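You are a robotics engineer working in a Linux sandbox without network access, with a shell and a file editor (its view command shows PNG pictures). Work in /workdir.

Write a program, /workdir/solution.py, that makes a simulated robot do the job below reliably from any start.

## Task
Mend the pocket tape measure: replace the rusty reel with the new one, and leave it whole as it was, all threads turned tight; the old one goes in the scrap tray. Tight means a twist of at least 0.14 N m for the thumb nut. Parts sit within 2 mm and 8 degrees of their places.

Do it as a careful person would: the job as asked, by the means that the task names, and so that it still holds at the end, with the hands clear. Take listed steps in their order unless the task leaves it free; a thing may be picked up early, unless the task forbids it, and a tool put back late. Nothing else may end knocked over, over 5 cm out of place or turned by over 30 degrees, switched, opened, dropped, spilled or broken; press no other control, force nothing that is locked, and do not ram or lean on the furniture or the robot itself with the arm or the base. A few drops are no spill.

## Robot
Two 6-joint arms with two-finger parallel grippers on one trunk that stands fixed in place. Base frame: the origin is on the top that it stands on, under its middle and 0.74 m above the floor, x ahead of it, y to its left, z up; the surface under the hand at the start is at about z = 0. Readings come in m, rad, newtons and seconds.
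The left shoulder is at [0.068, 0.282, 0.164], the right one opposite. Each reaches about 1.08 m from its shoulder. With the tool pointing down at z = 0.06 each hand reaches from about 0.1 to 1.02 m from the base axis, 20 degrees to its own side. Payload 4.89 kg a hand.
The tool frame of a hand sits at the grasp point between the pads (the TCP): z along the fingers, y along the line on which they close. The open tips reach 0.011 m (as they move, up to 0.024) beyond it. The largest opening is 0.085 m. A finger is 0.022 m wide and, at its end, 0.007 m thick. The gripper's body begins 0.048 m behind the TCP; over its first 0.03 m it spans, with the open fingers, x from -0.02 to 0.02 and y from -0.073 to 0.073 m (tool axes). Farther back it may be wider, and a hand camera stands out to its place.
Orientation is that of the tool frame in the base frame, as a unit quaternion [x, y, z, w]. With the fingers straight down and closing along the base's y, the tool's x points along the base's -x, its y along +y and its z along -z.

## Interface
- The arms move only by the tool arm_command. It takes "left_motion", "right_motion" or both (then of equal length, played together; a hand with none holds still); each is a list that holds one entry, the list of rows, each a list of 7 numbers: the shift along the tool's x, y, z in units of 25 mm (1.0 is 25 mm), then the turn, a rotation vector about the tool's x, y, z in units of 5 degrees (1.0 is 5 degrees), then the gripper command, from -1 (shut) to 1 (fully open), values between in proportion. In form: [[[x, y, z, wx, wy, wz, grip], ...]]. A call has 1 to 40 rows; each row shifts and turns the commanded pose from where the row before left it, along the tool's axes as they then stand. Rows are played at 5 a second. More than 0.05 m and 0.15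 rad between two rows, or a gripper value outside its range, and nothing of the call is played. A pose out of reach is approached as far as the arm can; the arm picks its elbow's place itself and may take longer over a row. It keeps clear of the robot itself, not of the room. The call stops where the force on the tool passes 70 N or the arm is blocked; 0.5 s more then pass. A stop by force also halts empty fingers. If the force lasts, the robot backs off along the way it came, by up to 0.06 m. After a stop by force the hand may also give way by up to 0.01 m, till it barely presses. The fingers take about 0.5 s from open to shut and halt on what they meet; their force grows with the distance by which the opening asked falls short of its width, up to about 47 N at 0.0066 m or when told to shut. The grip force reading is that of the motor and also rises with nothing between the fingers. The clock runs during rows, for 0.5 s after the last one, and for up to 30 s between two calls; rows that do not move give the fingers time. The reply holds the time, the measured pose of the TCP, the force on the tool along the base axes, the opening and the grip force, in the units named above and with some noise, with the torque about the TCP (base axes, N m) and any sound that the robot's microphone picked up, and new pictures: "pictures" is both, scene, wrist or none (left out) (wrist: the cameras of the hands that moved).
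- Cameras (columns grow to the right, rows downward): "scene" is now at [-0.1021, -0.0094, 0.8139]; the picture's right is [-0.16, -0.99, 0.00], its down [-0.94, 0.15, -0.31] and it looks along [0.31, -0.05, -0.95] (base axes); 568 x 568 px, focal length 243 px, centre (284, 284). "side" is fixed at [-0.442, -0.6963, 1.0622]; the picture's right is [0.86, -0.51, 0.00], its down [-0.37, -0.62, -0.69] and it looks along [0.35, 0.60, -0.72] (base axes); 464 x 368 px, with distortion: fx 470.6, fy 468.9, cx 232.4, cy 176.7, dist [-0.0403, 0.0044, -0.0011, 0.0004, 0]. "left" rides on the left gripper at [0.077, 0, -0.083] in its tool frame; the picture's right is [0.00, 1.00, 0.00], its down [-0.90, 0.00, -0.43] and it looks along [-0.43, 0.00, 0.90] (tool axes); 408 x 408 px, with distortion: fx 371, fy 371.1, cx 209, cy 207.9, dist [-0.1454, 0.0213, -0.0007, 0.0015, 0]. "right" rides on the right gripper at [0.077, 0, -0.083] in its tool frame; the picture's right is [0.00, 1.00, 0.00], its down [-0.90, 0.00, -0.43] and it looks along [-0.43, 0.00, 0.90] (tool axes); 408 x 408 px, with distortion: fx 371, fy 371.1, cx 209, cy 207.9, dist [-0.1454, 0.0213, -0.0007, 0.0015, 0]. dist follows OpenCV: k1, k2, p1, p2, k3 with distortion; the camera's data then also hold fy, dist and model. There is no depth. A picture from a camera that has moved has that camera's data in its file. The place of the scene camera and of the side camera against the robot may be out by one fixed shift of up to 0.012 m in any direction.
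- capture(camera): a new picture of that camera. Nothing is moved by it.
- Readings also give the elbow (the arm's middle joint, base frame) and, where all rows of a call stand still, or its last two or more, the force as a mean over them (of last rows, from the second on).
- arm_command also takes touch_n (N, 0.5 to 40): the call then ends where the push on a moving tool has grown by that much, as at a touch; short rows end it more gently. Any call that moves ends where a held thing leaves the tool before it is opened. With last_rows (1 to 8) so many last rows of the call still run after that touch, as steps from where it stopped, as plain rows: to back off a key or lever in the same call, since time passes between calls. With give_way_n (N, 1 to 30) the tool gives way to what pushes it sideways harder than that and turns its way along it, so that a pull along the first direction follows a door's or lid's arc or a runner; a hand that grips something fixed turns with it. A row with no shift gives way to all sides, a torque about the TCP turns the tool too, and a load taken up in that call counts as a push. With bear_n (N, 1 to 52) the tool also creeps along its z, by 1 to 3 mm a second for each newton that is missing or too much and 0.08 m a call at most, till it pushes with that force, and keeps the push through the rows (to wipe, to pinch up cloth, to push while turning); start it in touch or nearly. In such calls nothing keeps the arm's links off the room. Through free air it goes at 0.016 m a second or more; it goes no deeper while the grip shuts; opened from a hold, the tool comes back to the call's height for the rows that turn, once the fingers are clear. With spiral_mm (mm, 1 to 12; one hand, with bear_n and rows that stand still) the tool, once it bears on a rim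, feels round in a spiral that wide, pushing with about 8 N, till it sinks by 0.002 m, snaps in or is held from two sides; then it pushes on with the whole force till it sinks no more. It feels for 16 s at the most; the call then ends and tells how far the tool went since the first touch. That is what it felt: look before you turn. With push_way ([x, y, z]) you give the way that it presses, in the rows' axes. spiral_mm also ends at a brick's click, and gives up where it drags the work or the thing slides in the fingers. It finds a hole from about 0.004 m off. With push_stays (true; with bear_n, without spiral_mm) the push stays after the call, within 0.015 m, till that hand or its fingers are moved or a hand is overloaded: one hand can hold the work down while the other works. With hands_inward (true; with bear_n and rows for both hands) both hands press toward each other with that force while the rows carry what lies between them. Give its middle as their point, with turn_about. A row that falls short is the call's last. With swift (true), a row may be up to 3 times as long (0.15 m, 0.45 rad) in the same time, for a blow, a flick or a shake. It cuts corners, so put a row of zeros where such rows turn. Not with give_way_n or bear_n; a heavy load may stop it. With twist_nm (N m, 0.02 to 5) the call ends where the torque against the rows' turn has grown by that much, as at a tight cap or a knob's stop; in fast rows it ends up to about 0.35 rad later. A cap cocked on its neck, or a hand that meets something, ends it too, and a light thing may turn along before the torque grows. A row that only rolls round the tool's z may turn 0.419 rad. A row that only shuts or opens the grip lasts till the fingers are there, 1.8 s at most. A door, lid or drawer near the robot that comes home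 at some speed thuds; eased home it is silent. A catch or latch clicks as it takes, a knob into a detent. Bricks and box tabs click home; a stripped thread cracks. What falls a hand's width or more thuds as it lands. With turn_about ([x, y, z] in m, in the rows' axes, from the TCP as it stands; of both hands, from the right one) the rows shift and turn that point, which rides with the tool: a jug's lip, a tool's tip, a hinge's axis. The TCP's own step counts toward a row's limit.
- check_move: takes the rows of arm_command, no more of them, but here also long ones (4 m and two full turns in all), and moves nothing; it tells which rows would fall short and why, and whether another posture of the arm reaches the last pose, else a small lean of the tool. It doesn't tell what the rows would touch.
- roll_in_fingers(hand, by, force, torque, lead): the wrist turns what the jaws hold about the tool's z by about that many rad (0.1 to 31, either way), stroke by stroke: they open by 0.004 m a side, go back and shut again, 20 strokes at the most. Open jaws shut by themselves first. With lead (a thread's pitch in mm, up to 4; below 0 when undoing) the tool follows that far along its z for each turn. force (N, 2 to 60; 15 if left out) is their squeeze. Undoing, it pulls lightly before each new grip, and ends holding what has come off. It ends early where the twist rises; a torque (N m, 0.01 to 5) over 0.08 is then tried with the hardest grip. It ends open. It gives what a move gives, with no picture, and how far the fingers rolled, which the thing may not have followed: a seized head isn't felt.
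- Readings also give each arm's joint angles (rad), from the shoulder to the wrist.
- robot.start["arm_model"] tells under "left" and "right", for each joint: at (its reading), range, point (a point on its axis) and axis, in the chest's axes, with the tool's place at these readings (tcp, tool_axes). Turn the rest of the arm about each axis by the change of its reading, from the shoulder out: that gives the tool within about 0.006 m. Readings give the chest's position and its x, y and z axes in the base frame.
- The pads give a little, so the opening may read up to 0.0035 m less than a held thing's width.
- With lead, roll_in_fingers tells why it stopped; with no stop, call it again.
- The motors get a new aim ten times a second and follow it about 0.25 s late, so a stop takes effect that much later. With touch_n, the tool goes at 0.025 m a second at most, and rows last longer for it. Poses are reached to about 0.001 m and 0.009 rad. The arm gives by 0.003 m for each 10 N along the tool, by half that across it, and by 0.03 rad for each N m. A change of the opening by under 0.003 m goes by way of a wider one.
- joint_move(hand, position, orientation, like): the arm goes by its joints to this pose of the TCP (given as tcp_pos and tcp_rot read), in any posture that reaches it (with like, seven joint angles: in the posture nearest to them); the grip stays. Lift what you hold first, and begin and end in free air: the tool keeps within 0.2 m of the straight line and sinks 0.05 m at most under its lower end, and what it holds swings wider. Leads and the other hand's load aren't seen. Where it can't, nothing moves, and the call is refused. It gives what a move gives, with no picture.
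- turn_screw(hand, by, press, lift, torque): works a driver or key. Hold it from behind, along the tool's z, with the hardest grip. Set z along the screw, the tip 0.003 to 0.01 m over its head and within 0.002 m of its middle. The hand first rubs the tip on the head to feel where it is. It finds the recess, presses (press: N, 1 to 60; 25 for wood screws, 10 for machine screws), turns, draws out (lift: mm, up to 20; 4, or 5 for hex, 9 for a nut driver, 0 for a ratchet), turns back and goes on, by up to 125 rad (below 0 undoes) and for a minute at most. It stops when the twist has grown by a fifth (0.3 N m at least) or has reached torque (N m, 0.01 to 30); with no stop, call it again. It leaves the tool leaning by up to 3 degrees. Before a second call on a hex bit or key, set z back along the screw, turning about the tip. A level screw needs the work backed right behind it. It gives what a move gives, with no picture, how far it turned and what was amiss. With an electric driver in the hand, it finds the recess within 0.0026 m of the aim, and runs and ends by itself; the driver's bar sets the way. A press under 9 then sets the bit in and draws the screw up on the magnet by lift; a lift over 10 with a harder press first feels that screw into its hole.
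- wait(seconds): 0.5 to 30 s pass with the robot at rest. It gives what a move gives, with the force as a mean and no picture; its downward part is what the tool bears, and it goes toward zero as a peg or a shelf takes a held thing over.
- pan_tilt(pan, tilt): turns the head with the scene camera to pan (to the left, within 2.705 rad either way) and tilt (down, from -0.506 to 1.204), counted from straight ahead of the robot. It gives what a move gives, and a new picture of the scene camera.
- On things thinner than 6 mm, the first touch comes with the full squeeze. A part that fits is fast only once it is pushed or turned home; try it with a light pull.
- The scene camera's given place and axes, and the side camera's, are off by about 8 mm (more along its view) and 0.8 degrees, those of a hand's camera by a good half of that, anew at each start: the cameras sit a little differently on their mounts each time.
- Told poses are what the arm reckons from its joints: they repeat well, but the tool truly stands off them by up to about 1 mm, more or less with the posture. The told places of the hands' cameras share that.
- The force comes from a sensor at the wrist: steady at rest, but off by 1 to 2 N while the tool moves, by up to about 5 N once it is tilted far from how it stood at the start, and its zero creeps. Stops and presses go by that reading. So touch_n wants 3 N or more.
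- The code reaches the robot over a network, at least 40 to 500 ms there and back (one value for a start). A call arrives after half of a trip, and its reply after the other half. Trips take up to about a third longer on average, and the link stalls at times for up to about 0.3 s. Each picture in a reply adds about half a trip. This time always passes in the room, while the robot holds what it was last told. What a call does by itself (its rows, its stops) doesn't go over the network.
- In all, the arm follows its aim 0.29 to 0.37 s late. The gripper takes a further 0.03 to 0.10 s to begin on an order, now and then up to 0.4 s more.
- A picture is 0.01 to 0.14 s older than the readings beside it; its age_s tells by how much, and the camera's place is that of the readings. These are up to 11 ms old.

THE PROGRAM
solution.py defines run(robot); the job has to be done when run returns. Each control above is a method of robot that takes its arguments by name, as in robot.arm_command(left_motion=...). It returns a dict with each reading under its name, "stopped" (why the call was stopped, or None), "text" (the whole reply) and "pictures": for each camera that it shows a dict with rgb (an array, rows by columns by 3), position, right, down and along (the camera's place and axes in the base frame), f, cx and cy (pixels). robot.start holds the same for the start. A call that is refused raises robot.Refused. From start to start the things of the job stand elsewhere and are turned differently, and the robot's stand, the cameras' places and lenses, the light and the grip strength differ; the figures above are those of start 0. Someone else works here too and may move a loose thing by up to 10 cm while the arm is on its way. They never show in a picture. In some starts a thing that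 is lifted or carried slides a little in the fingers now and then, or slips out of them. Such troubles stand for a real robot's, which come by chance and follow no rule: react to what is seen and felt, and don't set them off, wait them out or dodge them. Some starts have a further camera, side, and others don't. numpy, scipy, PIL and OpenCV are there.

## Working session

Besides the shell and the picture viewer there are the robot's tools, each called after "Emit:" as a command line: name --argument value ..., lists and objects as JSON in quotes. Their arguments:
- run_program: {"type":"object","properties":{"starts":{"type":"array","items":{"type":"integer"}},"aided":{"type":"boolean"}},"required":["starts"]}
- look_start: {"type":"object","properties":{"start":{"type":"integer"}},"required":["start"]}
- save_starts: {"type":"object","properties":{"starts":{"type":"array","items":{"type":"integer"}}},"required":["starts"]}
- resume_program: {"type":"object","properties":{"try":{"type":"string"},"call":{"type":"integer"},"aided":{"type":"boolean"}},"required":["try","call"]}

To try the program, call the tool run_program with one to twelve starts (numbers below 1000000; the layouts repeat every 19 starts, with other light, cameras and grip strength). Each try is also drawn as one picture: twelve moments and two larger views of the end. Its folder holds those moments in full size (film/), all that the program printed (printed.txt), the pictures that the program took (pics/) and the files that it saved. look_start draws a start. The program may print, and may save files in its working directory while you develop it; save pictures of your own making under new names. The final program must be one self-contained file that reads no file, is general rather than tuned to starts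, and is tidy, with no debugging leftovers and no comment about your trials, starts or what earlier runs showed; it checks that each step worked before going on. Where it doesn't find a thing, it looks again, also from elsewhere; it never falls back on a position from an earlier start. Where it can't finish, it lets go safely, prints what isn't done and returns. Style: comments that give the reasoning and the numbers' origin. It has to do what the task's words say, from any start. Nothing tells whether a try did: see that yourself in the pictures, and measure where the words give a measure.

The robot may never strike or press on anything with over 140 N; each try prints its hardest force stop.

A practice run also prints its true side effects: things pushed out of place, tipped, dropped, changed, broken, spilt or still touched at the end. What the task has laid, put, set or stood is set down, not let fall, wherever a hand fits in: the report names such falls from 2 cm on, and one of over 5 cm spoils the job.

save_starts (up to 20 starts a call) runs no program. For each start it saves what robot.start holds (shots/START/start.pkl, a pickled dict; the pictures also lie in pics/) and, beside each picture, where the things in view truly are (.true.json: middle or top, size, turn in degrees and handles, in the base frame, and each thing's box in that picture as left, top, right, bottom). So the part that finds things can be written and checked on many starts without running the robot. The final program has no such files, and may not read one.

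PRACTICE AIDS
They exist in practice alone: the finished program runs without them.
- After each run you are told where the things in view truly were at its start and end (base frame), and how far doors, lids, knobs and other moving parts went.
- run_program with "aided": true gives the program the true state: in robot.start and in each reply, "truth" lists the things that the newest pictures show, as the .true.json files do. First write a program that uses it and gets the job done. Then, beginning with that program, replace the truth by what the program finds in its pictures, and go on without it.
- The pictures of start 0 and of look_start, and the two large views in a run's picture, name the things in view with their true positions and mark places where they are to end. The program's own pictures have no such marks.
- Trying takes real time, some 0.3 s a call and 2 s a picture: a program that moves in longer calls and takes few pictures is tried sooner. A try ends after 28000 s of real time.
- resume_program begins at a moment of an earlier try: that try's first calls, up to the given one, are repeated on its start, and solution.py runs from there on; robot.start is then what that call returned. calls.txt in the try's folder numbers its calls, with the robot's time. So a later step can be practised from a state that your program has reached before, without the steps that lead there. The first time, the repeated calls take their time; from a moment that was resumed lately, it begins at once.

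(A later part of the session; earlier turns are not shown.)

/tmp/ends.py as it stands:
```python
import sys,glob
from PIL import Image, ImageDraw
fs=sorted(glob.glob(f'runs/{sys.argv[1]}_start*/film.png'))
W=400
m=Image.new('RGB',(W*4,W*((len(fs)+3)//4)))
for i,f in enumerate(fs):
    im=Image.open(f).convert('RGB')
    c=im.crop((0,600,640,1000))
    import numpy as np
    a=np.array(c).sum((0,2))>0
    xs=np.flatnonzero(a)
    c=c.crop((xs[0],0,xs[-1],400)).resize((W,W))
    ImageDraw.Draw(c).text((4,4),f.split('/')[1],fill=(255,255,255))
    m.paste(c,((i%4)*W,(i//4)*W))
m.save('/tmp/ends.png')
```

View /tmp/ends.png

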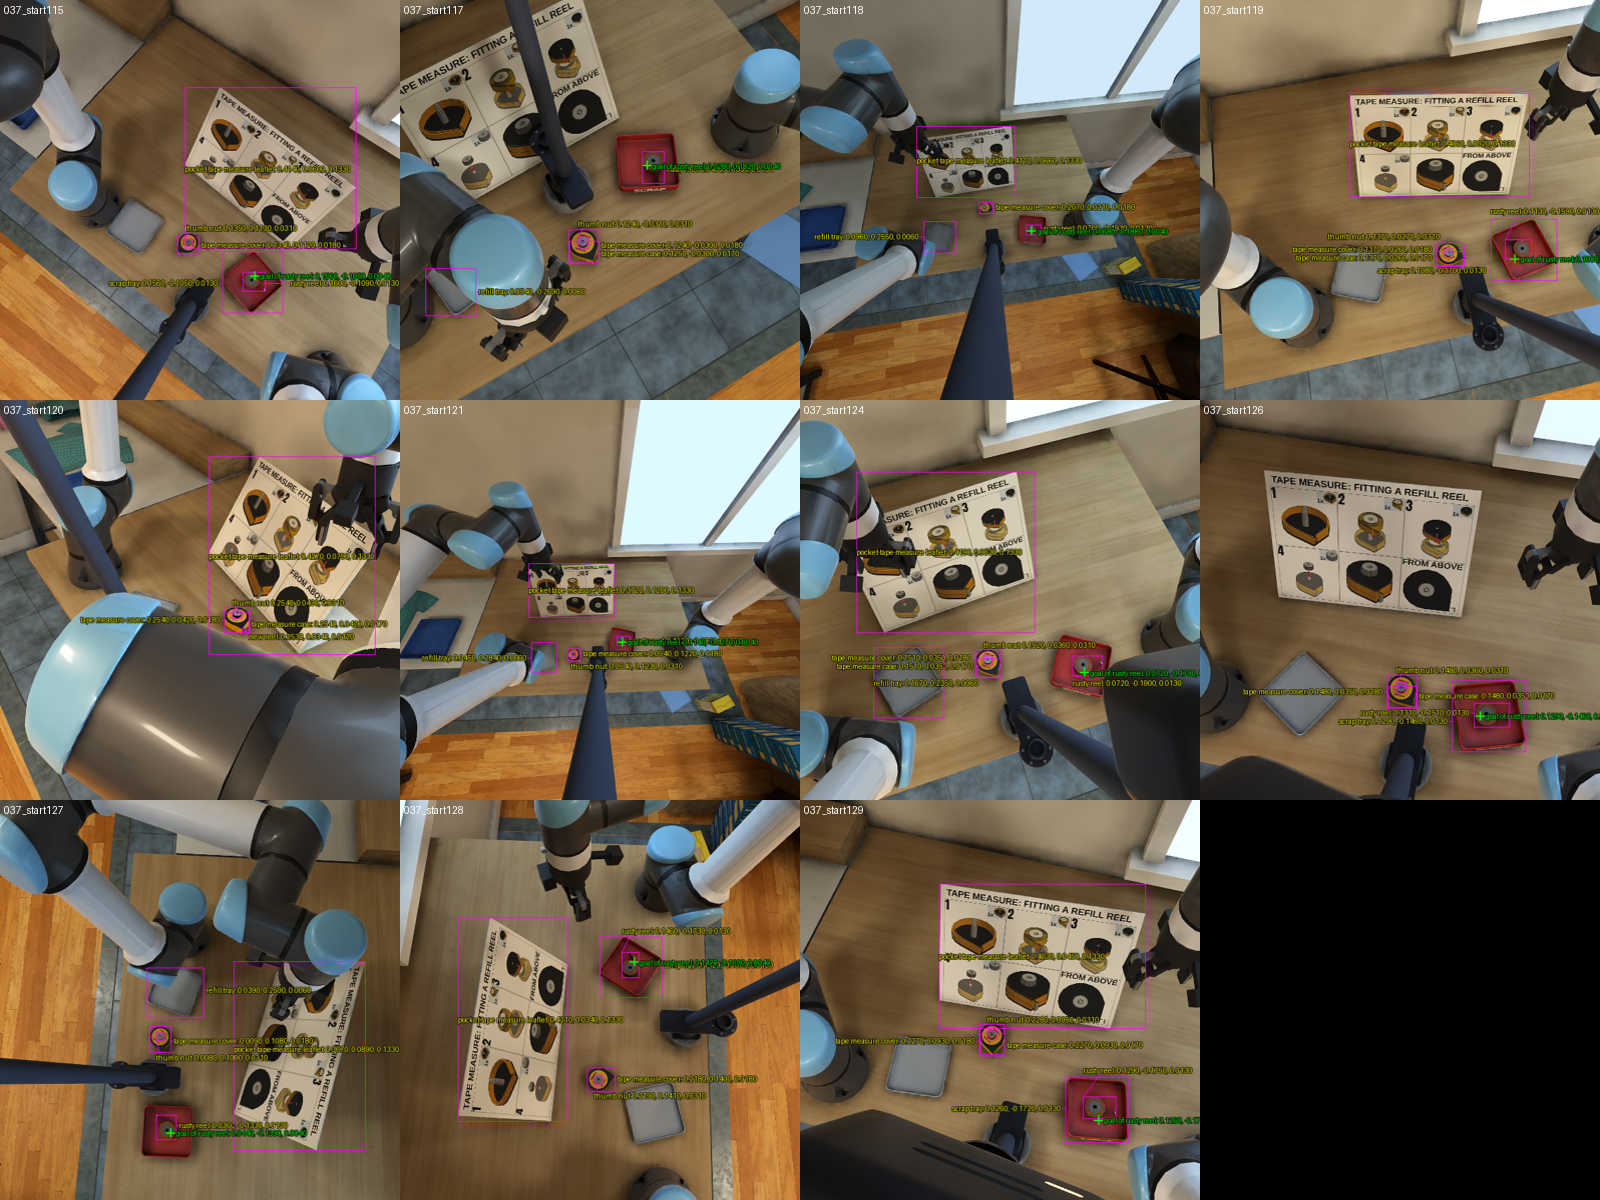

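Emit:
run_program --starts '[130,131,132,133,134,135,136,137,138,139,140,141]'

```text
start 130: the program ran to its end; ended at 835 s after 469 calls; force stops 0; side effects: none; picture: runs/038_start130/film.png
truly, at the start (base frame, m): tape measure case middle [0.109, -0.023, 0.017], turned -39.0 degrees; new reel middle [0.042, 0.148, 0.013], turned -82.0 degrees; tape measure cover middle [0.109, -0.023, 0.018], turned -39.0 degrees; thumb nut middle [0.108, -0.022, 0.031], turned -39.0 degrees; scrap tray top [0.056, -0.229, 0.004], turned -118.0 degrees; pocket tape measure leaflet middle [0.331, 0.039, 0.133], turned -96.0 degrees
truly, at the end (base frame, m): tape measure case middle [0.109, -0.024, 0.017], turned -41.0 degrees; new reel middle [0.111, -0.031, 0.012], turned -41.0 degrees; tape measure cover middle [0.109, -0.024, 0.018], turned -40.0 degrees; thumb nut middle [0.108, -0.023, 0.031], turned -17.0 degrees; rusty reel middle [0.063, -0.23, 0.013], turned 63.0 degrees; scrap tray top [0.056, -0.229, 0.004], turned -118.0 degrees; pocket tape measure leaflet middle [0.331, 0.039, 0.133], turned -96.0 degrees; scrap tray middle [0.056, -0.229, 0.013], turned -118.0 degrees
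The tape measure is mended.

start 131: the program ran to its end; ended at 979 s after 525 calls; force stops 0; side effects: none; picture: runs/038_start131/film.png
truly, at the start (base frame, m): tape measure case middle [0.118, -0.012, 0.017], turned -111.0 degrees; new reel middle [0.097, 0.128, 0.013], turned -93.0 degrees; tape measure cover middle [0.118, -0.012, 0.018], turned -111.0 degrees; thumb nut middle [0.119, -0.011, 0.031], turned -111.0 degrees; scrap tray top [0.064, -0.2, 0.004], turned -81.0 degrees; pocket tape measure leaflet middle [0.425, 0.093, 0.133], turned -74.0 degrees
truly, at the end (base frame, m): tape measure case middle [0.119, -0.012, 0.017], turned -111.0 degrees; new reel middle [0.114, -0.017, 0.012], turned -108.0 degrees; tape measure cover middle [0.119, -0.012, 0.018], turned -111.0 degrees; thumb nut middle [0.12, -0.011, 0.031], turned -179.0 degrees; rusty reel middle [0.062, -0.204, 0.013], turned -104.0 degrees; scrap tray top [0.064, -0.2, 0.004], turned -81.0 degrees; pocket tape measure leaflet middle [0.425, 0.093, 0.133], turned -74.0 degrees; refill tray middle [0.139, 0.133, 0.006], turned -106.0 degrees
The tape measure is mended.

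start 132: the program ran to its end; ended at 970 s after 525 calls; force stops 0; side effects: none; picture: runs/038_start132/film.png
truly, at the start (base frame, m): tape measure case middle [0.104, 0.068, 0.017], turned -104.0 degrees; new reel middle [0.192, 0.042, 0.009], turned -80.0 degrees; tape measure cover middle [0.104, 0.068, 0.018], turned -104.0 degrees; thumb nut middle [0.104, 0.07, 0.031], turned -104.0 degrees; scrap tray top [0.167, -0.123, 0.004], turned -95.0 degrees; pocket tape measure leaflet middle [0.429, 0.009, 0.133], turned -102.0 degrees; scrap tray middle [0.167, -0.123, 0.013], turned -95.0 degrees
truly, at the end (base frame, m): tape measure case middle [0.102, 0.069, 0.017], turned -104.0 degrees; new reel middle [0.098, 0.063, 0.012], turned -102.0 degrees; tape measure cover middle [0.103, 0.068, 0.018], turned -104.0 degrees; thumb nut middle [0.103, 0.07, 0.031], turned -170.0 degrees; rusty reel middle [0.171, -0.127, 0.013], turned -38.0 degrees; scrap tray top [0.167, -0.124, 0.004], turned -95.0 degrees; pocket tape measure leaflet middle [0.429, 0.009, 0.133], turned -102.0 degrees; refill tray middle [0.07, 0.237, 0.006], turned -122.0 degrees
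The tape measure is mended.

start 133: the program ran to its end; ended at 1022 s after 550 calls; force stops 0; side effects: none; picture: runs/038_start133/film.png
truly, at the start (base frame, m): tape measure case middle [0.111, 0.011, 0.017], turned -125.0 degrees; new reel middle [0.04, 0.202, 0.013], turned 64.0 degrees; tape measure cover middle [0.111, 0.011, 0.018], turned -125.0 degrees; thumb nut middle [0.112, 0.012, 0.031], turned -125.0 degrees; scrap tray top [-0.006, -0.217, 0.004], turned -73.0 degrees; pocket tape measure leaflet middle [0.298, -0.026, 0.133], turned -100.0 degrees
truly, at the end (base frame, m): tape measure case middle [0.11, 0.011, 0.017], turned -126.0 degrees; new reel middle [0.104, 0.008, 0.012], turned -124.0 degrees; tape measure cover middle [0.11, 0.011, 0.018], turned -126.0 degrees; thumb nut middle [0.111, 0.012, 0.031], turned -164.0 degrees; rusty reel middle [-0.003, -0.213, 0.013], turned 64.0 degrees; scrap tray top [-0.006, -0.217, 0.004], turned -73.0 degrees; pocket tape measure leaflet middle [0.298, -0.026, 0.133], turned -100.0 degrees; refill tray middle [0.049, 0.166, 0.006], turned -103.0 degrees
The tape measure is mended.

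start 134: the program ran to its end; ended at 705 s after 423 calls; force stops 0; side effects: none; picture: runs/038_start134/film.png
truly, at the start (base frame, m): tape measure case middle [0.13, 0.106, 0.017], turned -145.0 degrees; new reel middle [0.253, 0.226, 0.009], turned 102.0 degrees; tape measure cover middle [0.13, 0.106, 0.018], turned -145.0 degrees; thumb nut middle [0.131, 0.107, 0.031], turned -145.0 degrees; rusty reel middle [0.123, 0.105, 0.012], turned -145.0 degrees; scrap tray top [0.156, -0.105, 0.004], turned -104.0 degrees; pocket tape measure leaflet middle [0.414, 0.06, 0.133], turned -94.0 degrees; scrap tray middle [0.156, -0.105, 0.013], turned -104.0 degrees
truly, at the end (base frame, m): tape measure case middle [0.136, 0.113, 0.017], turned -146.0 degrees; new reel middle [0.129, 0.112, 0.012], turned -146.0 degrees; tape measure cover middle [0.135, 0.113, 0.018], turned -146.0 degrees; thumb nut middle [0.137, 0.114, 0.031], turned -23.0 degrees; rusty reel middle [0.159, -0.108, 0.013], turned -56.0 degrees; scrap tray top [0.156, -0.105, 0.004], turned -104.0 degrees; scrap tray middle [0.156, -0.105, 0.013], turned -104.0 degrees; pocket tape measure leaflet middle [0.414, 0.06, 0.133], turned -94.0 degrees
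The tape measure is mended.

start 135: the program ran to its end; ended at 641 s after 377 calls; force stops 0; side effects: none; picture: runs/038_start135/film.png
truly, at the start (base frame, m): tape measure case middle [0.167, -0.08, 0.017], turned -92.0 degrees; new reel middle [0.064, 0.273, 0.013], turned -45.0 degrees; tape measure cover middle [0.167, -0.08, 0.018], turned -92.0 degrees; thumb nut middle [0.167, -0.078, 0.031], turned -92.0 degrees; scrap tray top [0.03, -0.173, 0.004], turned -100.0 degrees; pocket tape measure leaflet middle [0.383, 0.049, 0.133], turned -91.0 degrees
truly, at the end (base frame, m): tape measure case middle [0.172, -0.08, 0.017], turned -99.0 degrees; new reel middle [0.167, -0.085, 0.012], turned -103.0 degrees; tape measure cover middle [0.172, -0.08, 0.018], turned -99.0 degrees; thumb nut middle [0.172, -0.079, 0.031], turned 148.0 degrees; rusty reel middle [0.042, -0.168, 0.013], turned -44.0 degrees; scrap tray top [0.03, -0.173, 0.004], turned -100.0 degrees; pocket tape measure leaflet middle [0.383, 0.049, 0.133], turned -91.0 degrees; scrap tray middle [0.03, -0.173, 0.013], turned -100.0 degrees
The tape measure is mended.

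start 136: the program ran to its end; ended at 1050 s after 492 calls; force stops 0; side effects: none; picture: runs/038_start136/film.png
truly, at the start (base frame, m): tape measure case middle [0.125, -0.03, 0.017], turned 42.0 degrees; new reel middle [0.024, -0.107, 0.009], turned 67.0 degrees; tape measure cover middle [0.125, -0.03, 0.018], turned 42.0 degrees; thumb nut middle [0.124, -0.031, 0.031], turned 42.0 degrees; rusty reel middle [0.131, -0.028, 0.012], turned 42.0 degrees; scrap tray top [0.028, 0.182, 0.004], turned 64.0 degrees
truly, at the end (base frame, m): tape measure case middle [0.125, -0.031, 0.017], turned 43.0 degrees; new reel middle [0.132, -0.028, 0.012], turned 46.0 degrees; tape measure cover middle [0.125, -0.03, 0.018], turned 42.0 degrees; thumb nut middle [0.125, -0.031, 0.031], turned -17.0 degrees; rusty reel middle [0.046, 0.194, 0.013], turned 35.0 degrees; scrap tray top [0.028, 0.182, 0.004], turned 64.0 degrees; refill tray middle [0.054, -0.269, 0.006], turned 100.0 degrees
The tape measure is mended.

start 137: the program ran to its end; ended at 778 s after 405 calls; force stops 0; side effects: none; picture: runs/038_start137/film.png
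truly, at the start (base frame, m): tape measure case middle [0.199, 0.024, 0.017], turned -74.0 degrees; new reel middle [0.234, 0.156, 0.009], turned -34.0 degrees; tape measure cover middle [0.199, 0.024, 0.018], turned -74.0 degrees; thumb nut middle [0.198, 0.026, 0.031], turned -74.0 degrees; scrap tray top [0.068, -0.188, 0.004], turned -103.0 degrees; pocket tape measure leaflet middle [0.411, 0.066, 0.133], turned -87.0 degrees
truly, at the end (base frame, m): tape measure case middle [0.208, 0.023, 0.017], turned -80.0 degrees; new reel middle [0.205, 0.016, 0.012], turned -82.0 degrees; tape measure cover middle [0.208, 0.023, 0.018], turned -80.0 degrees; thumb nut middle [0.207, 0.024, 0.031], turned 123.0 degrees; rusty reel middle [0.07, -0.194, 0.013], turned -54.0 degrees; scrap tray top [0.068, -0.188, 0.004], turned -103.0 degrees; pocket tape measure leaflet middle [0.411, 0.066, 0.133], turned -87.0 degrees; refill tray middle [0.096, 0.255, 0.006], turned -109.0 degrees
The tape measure is mended.

start 138: the program ran to its end; ended at 866 s after 517 calls; force stops 0; side effects: none; picture: runs/038_start138/film.png
truly, at the start (base frame, m): tape measure case middle [0.136, 0.026, 0.017], turned -75.0 degrees; new reel middle [0.206, 0.122, 0.009], turned -30.0 degrees; tape measure cover middle [0.136, 0.026, 0.018], turned -75.0 degrees; thumb nut middle [0.136, 0.027, 0.031], turned -75.0 degrees; scrap tray top [0.108, -0.17, 0.004], turned -80.0 degrees; pocket tape measure leaflet middle [0.406, 0.002, 0.133], turned -101.0 degrees
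truly, at the end (base frame, m): tape measure case middle [0.137, 0.026, 0.017], turned -75.0 degrees; new reel middle [0.136, 0.019, 0.012], turned -73.0 degrees; tape measure cover middle [0.137, 0.026, 0.018], turned -75.0 degrees; thumb nut middle [0.137, 0.027, 0.031], turned -143.0 degrees; rusty reel middle [0.114, -0.16, 0.013], turned 75.0 degrees; scrap tray top [0.108, -0.17, 0.004], turned -80.0 degrees; pocket tape measure leaflet middle [0.406, 0.002, 0.133], turned -101.0 degrees; scrap tray middle [0.108, -0.17, 0.013], turned -80.0 degrees
The tape measure is mended.

start 139: the program ran to its end; ended at 651 s after 385 calls; force stops 0; side effects: none; picture: runs/038_start139/film.png
truly, at the start (base frame, m): tape measure case middle [0.24, 0.034, 0.017], turned -69.0 degrees; new reel middle [0.225, 0.133, 0.009], turned 30.0 degrees; tape measure cover middle [0.24, 0.034, 0.018], turned -69.0 degrees; thumb nut middle [0.239, 0.036, 0.031], turned -69.0 degrees; scrap tray top [0.091, -0.149, 0.004], turned -116.0 degrees; pocket tape measure leaflet middle [0.427, 0.08, 0.133], turned -97.0 degrees
truly, at the end (base frame, m): tape measure case middle [0.243, 0.031, 0.017], turned -69.0 degrees; new reel middle [0.242, 0.024, 0.012], turned -69.0 degrees; tape measure cover middle [0.243, 0.031, 0.018], turned -69.0 degrees; thumb nut middle [0.242, 0.032, 0.031], turned 133.0 degrees; rusty reel middle [0.097, -0.15, 0.013], turned -11.0 degrees; scrap tray top [0.091, -0.149, 0.004], turned -116.0 degrees; scrap tray middle [0.091, -0.149, 0.013], turned -116.0 degrees; pocket tape measure leaflet middle [0.427, 0.08, 0.133], turned -97.0 degrees
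The tape measure is mended.

start 140: the program ran to its end; ended at 747 s after 458 calls; force stops 0; side effects: none; picture: runs/038_start140/film.png
truly, at the start (base frame, m): tape measure case middle [0.05, 0.126, 0.017], turned -85.0 degrees; new reel middle [0.172, 0.068, 0.009], turned -151.0 degrees; tape measure cover middle [0.05, 0.126, 0.018], turned -85.0 degrees; thumb nut middle [0.05, 0.127, 0.031], turned -85.0 degrees; scrap tray top [0.114, -0.127, 0.004], turned -104.0 degrees; pocket tape measure leaflet middle [0.372, 0.12, 0.133], turned -89.0 degrees; refill tray middle [0.045, 0.284, 0.006], turned -77.0 degrees
truly, at the end (base frame, m): tape measure case middle [0.046, 0.125, 0.017], turned -84.0 degrees; new reel middle [0.044, 0.118, 0.012], turned -84.0 degrees; tape measure cover middle [0.047, 0.124, 0.018], turned -85.0 degrees; thumb nut middle [0.046, 0.126, 0.031], turned 38.0 degrees; rusty reel middle [0.12, -0.131, 0.013], turned -26.0 degrees; scrap tray top [0.114, -0.127, 0.004], turned -104.0 degrees; pocket tape measure leaflet middle [0.372, 0.12, 0.133], turned -89.0 degrees; refill tray middle [0.045, 0.284, 0.006], turned -77.0 degrees
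The tape measure is mended.

start 141: the program ran to its end; ended at 822 s after 407 calls; force stops 0; side effects: none; picture: runs/038_start141/film.png
truly, at the start (base frame, m): tape measure case middle [0.251, 0.077, 0.017], turned -92.0 degrees; new reel middle [0.088, 0.264, 0.013], turned -102.0 degrees; tape measure cover middle [0.251, 0.077, 0.018], turned -92.0 degrees; thumb nut middle [0.251, 0.078, 0.031], turned -92.0 degrees; rusty reel middle [0.248, 0.07, 0.012], turned -92.0 degrees; scrap tray top [0.132, 0.01, 0.004], turned 92.0 degrees; pocket tape measure leaflet middle [0.426, -0.053, 0.133], turned -89.0 degrees
truly, at the end (base frame, m): tape measure case middle [0.255, 0.091, 0.017], turned -93.0 degrees; new reel middle [0.251, 0.085, 0.012], turned -93.0 degrees; tape measure cover middle [0.255, 0.091, 0.018], turned -93.0 degrees; thumb nut middle [0.255, 0.092, 0.031], turned 155.0 degrees; rusty reel middle [0.126, 0.013, 0.013], turned -162.0 degrees; scrap tray top [0.132, 0.01, 0.004], turned 92.0 degrees; pocket tape measure leaflet middle [0.426, -0.053, 0.133], turned -89.0 degrees; refill tray middle [0.116, 0.244, 0.006], turned -108.0 degrees; scrap tray middle [0.132, 0.01, 0.013], turned 92.0 degrees
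The tape measure is mended.
```

```bash
cd /workdir; python3 /tmp/ends.py 038; cmp solution.py runs/038_start141/solution.py && cmp solution.py runs/037_start115/solution.py && echo "same file"; grep -nE "open\(|pickle|truth|imread|np\.load|trace|BUG|start [0-9]" solution.py; grep -l Trouble runs/03[78]_*/printed.txt; sed -n 1,140p src/c_vision.py
```

```text
same file
runs/037_start115/printed.txt
runs/037_start117/printed.txt
runs/037_start121/printed.txt
runs/037_start124/printed.txt
runs/037_start127/printed.txt
runs/037_start128/printed.txt
# --------------------------------------------------------------------------------------
# Seeing. A place is (x, y, z of the foot, yaw, tilt about x, tilt about y). A part's frame
# has its origin on the post's axis and x along the tape's tail. Sizes are measured in
# rectified pictures of the hand cameras.
# --------------------------------------------------------------------------------------

X, Y, Z, YAW, TILT_X, TILT_Y = range(6)

POST_TOP, CASE_FLOOR, CASE_RIM, CASE_LIP = 0.034, 0.003, 0.011, 0.0133
COVER_HEIGHT, REEL_HEIGHT, NUT_HEIGHT = 0.014, 0.018, 0.011
NUT_SEAT = CASE_RIM + COVER_HEIGHT
REEL_RADIUS, TRAY_FLOOR = 0.0225, 0.004
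# Case and cover: a round of 20 degree facets that runs out into a square corner.
SHELL = np.r_[0.0287 * unit(rad(np.arange(30.0, 271, 20)))[:, :2], [[0.0307, -0.0287], [0.0307, 0.0035]]]
TAIL = np.array([[0.016, -0.0234], [0.034, -0.0234], [0.034, -0.0218], [0.016, -0.0218]])


def circle(radius, count=48):
    normals = unit(np.linspace(0, 2 * np.pi, count, endpoint=False))
    return radius * normals, normals


def polygon(corners, spacing=0.003):
    """Points along a counter-clockwise outline, away from its corners, with outward normals."""
    corners = np.c_[corners, np.zeros(len(corners))]
    points, normals = [], []
    for a, b in zip(corners, np.roll(corners, -1, 0)):
        length = np.linalg.norm(b - a)
        for t in np.linspace(0, 1, int(length / spacing) + 2)[1:-1]:
            points.append(a + t * (b - a))
            normals.append(np.cross(b - a, UP) / length)
    return np.array(points), np.array(normals)


def inside(outline, wall=0.0):
    """The outline moved in by wall, and seen as the edge of a hole."""
    points, normals = outline
    return points - wall * normals, -normals


def at_heights(points, *heights):
    return np.concatenate([points + z * UP for z in heights])


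# What the mast covers in a picture: its plate, its foot and its pole.
MAST_SOLIDS = [np.array([[x, y, z] for x in (-0.11, 0.078) for y in (-0.028, 0.028) for z in (0.088, 0.112)]),
               at_heights(circle(0.052, 12)[0], 0, 0.04),
               np.concatenate([circle(0.022, 6)[0] + end for end in MAST[0][:2]])]


def corner_of(outline):
    return outline[0][np.linalg.norm(outline[0], axis=1) > 0.032]


@dataclass(eq=False)
class Look:
    """How a part shows from above."""
    top: float      # the height over its foot at which the rings are laid
    rings: list     # (colour, inner radius, outer radius, wanted there or not): these find it
    marks: tuple    # (colour, points) that lie off its round body: these tell its yaw
    edges: list     # (outline, low z, high z, shade that falls across it): these measure it

    @property
    def radius(self):
        return max(outer for _, _, outer, wanted in self.rings if wanted)

    @property
    def main_edge(self):
        """The look with only the round edge on its top, which needs no yaw."""
        return Look(self.top, self.rings, self.marks, self.edges[:1])

    @property
    def mirrored(self):
        """The look of a reel from below, where its tail runs the other way round."""
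        flip = np.array([1, -1, 1])
        return Look(self.top, self.rings, (self.marks[0], self.marks[1] * flip),
                    [((points * flip, normals * flip), *rest) for (points, normals), *rest in self.edges])


def cover_look(foot):
    top = foot + COVER_HEIGHT
    return Look(top, [("label", 0.0145, 0.021, True), ("dark", 0.0245, 0.0275, True)],
                ("black", at_heights(corner_of(inside(polygon(SHELL), 0.002)), top)),
                [(circle(0.0232, 72), top, top, "bright"), (polygon(SHELL), top - 0.0039, top, "cool")])


TAIL_MARKS = at_heights(polygon(TAIL, 0.002)[0], 0.006, 0.01, 0.015)
CASE_MARKS = ("yellow", at_heights(corner_of(inside(polygon(SHELL), 0.0015)), 0.008, CASE_RIM))
CASE_EDGE = (polygon(SHELL), 0.0018, 0.0113, "orange")
REEL_TOP = CASE_FLOOR + REEL_HEIGHT
HUB = circle(0.0143)
NEW_RINGS = [("yellow", 0.016, 0.021, True), ("pale", 0.006, 0.009, True), ("pale", 0.009, 0.0125, True)]
RUSTY_RINGS = [("rust", 0.016, 0.021, True), ("grey", 0.006, 0.012, True)]

COVER, CLOSED_CASE = cover_look(0), cover_look(CASE_RIM)
NEW_REEL = Look(REEL_HEIGHT, NEW_RINGS, ("yellow", TAIL_MARKS),
                [(HUB, REEL_HEIGHT, REEL_HEIGHT, "blue"), (circle(REEL_RADIUS), 0.0024, 0.0167, "orange"),
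                 (polygon(TAIL, 0.001), 0.0034, 0.0163, "orange")])
RUSTY_REEL = Look(REEL_HEIGHT, RUSTY_RINGS, ("rust", TAIL_MARKS),
                  [(inside(HUB), REEL_HEIGHT, REEL_HEIGHT, "reddish")])
EMPTY_CASE = Look(0.008, [("yellow", 0.0245, 0.0285, True), ("black", 0.008, 0.018, True)], CASE_MARKS,
                  [(inside(polygon(SHELL), 0.003), CASE_FLOOR, CASE_LIP, "orange"), CASE_EDGE])
RUSTY_IN_CASE = Look(REEL_TOP, RUSTY_RINGS, CASE_MARKS, [(inside(HUB), REEL_TOP, REEL_TOP, "reddish"), CASE_EDGE])
NEW_IN_CASE = Look(REEL_TOP, NEW_RINGS, CASE_MARKS, [(HUB, REEL_TOP, REEL_TOP, "blue"), CASE_EDGE])
NUT = Look(NUT_HEIGHT, [("grey", 0.004, 0.009, True), ("bare", 0.019, 0.025, True)], None,
           [(circle(0.0096), NUT_HEIGHT, NUT_HEIGHT, "steel dull"),
            (inside(circle(0.003, 20)), NUT_HEIGHT, NUT_HEIGHT, "steel")])
# A nut that fell may lie on anything, or on its knurled side.
FALLEN_NUT = Look(NUT_HEIGHT, [("dark", 0, 0.002, True), ("grey", 0.004, 0.009, True), ("black", 0.004, 0.009, False)],
                  None, NUT.edges)
NUT_ON_SIDE = Look(0.019, [("grey", 0, 0.005, True), ("black", 0, 0.005, False), ("grey", 0.014, 0.018, False)],
                   None, [])
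# A reel that fell may lie upside down or stand on its edge. In the frame of one that stands, z points
# to the highest spot of its rim and its top looks toward -y.
UPTURNED_REEL = NEW_REEL.mirrored
NEW_ON_EDGE = Look(2 * REEL_RADIUS, [("yellow", 0, 0.006, True)], None, [])
RUSTY_ON_EDGE = Look(2 * REEL_RADIUS, [("rust", 0, 0.006, True)], None, [])
FACES = {NEW_ON_EDGE: NEW_REEL, RUSTY_ON_EDGE: RUSTY_REEL}
SCRAP_TRAY = Look(0.015, [("red", 0.03, 0.06, True), ("red", 0.06, 0.075, True), ("red", 0.095, 0.11, False)],
                  None, [])


def ramp(value, none, full):
    return np.clip((value - none) / (full - none), 0, 1)


def table_colour(rgb):
    """The commonest colour near that of the wood; dividing by it cancels light and colour cast."""
    pixels = rgb[::4, ::4].reshape(-1, 3)
    hues, hue = np.log(pixels[:, :2] / pixels[:, 1:]), np.array([0.21, 0.37])
    colour = np.array([135.0, 110.0, 76.0])
    for reach in (0.15, 0.1, 0.07, 0.07):
        near = np.linalg.norm(hues - hue, axis=1) < reach
        if near.mean() > 0.03:
            hue, colour = np.median(hues[near], 0), np.median(pixels[near], 0)
    return colour


class View:
    """One picture of a hand's camera."""
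```

View /tmp/ends.png

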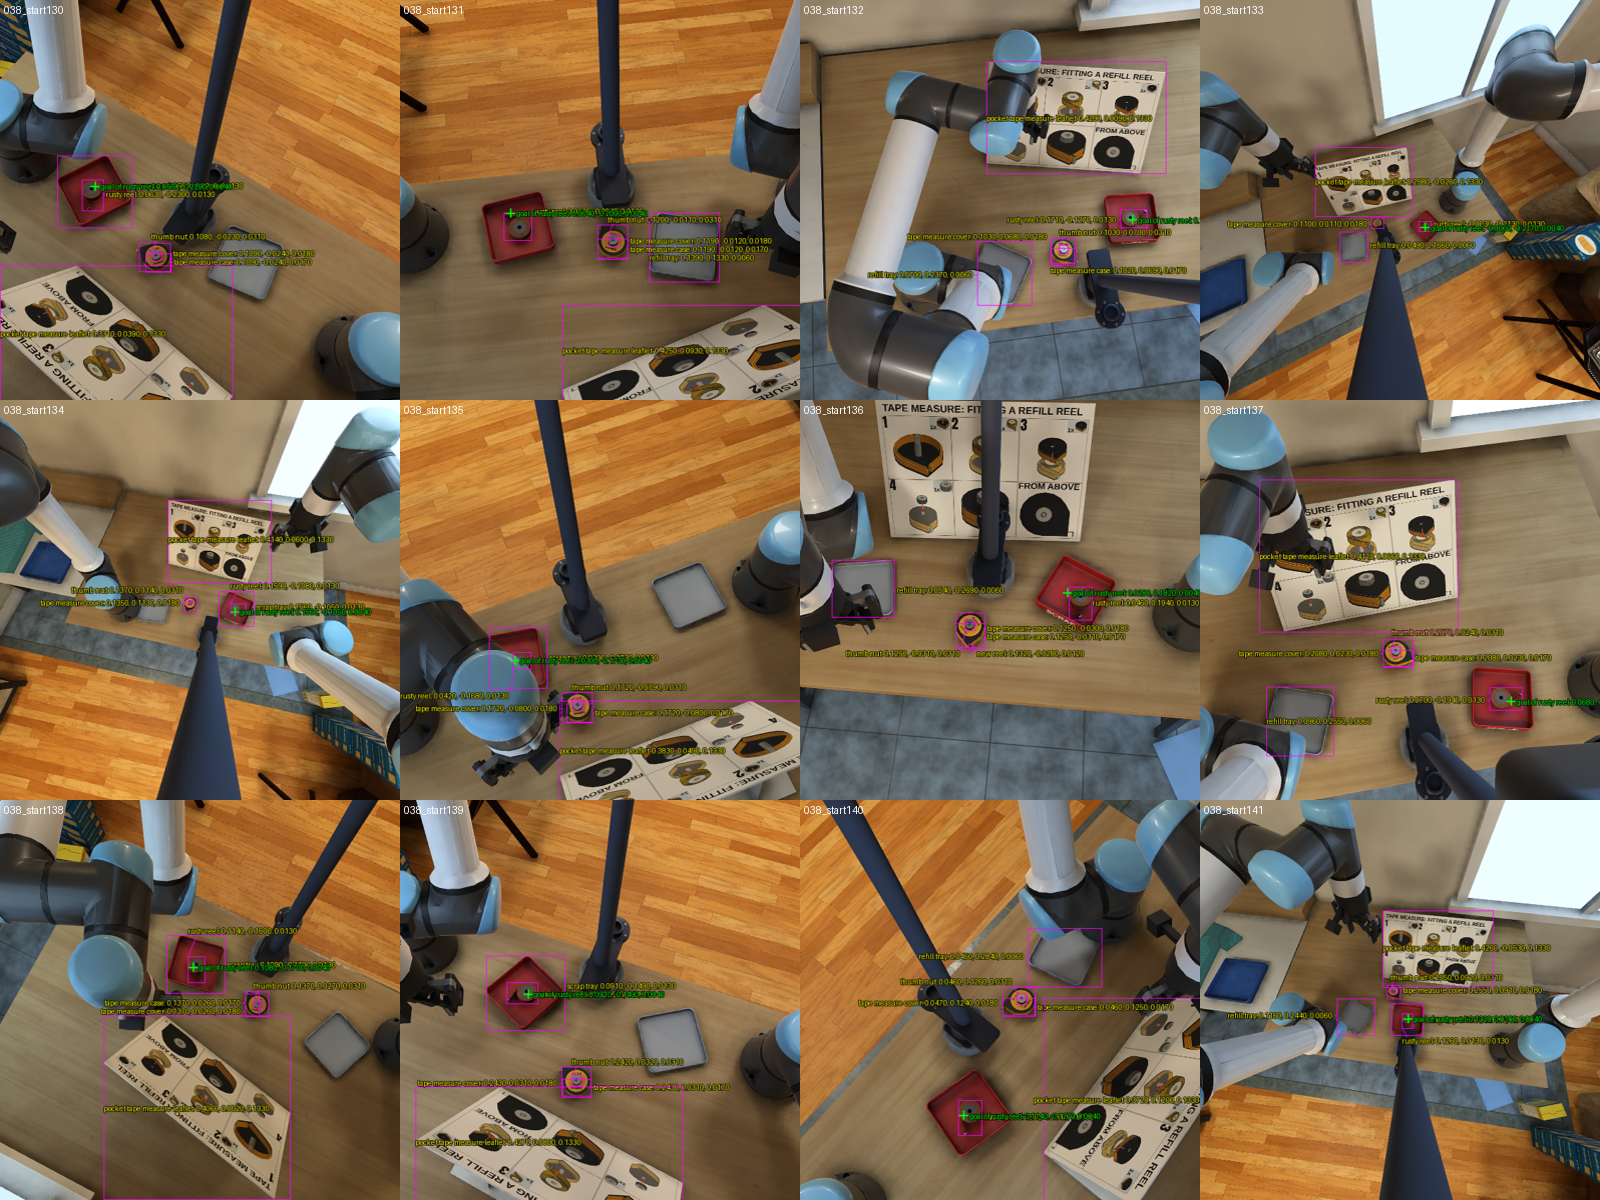

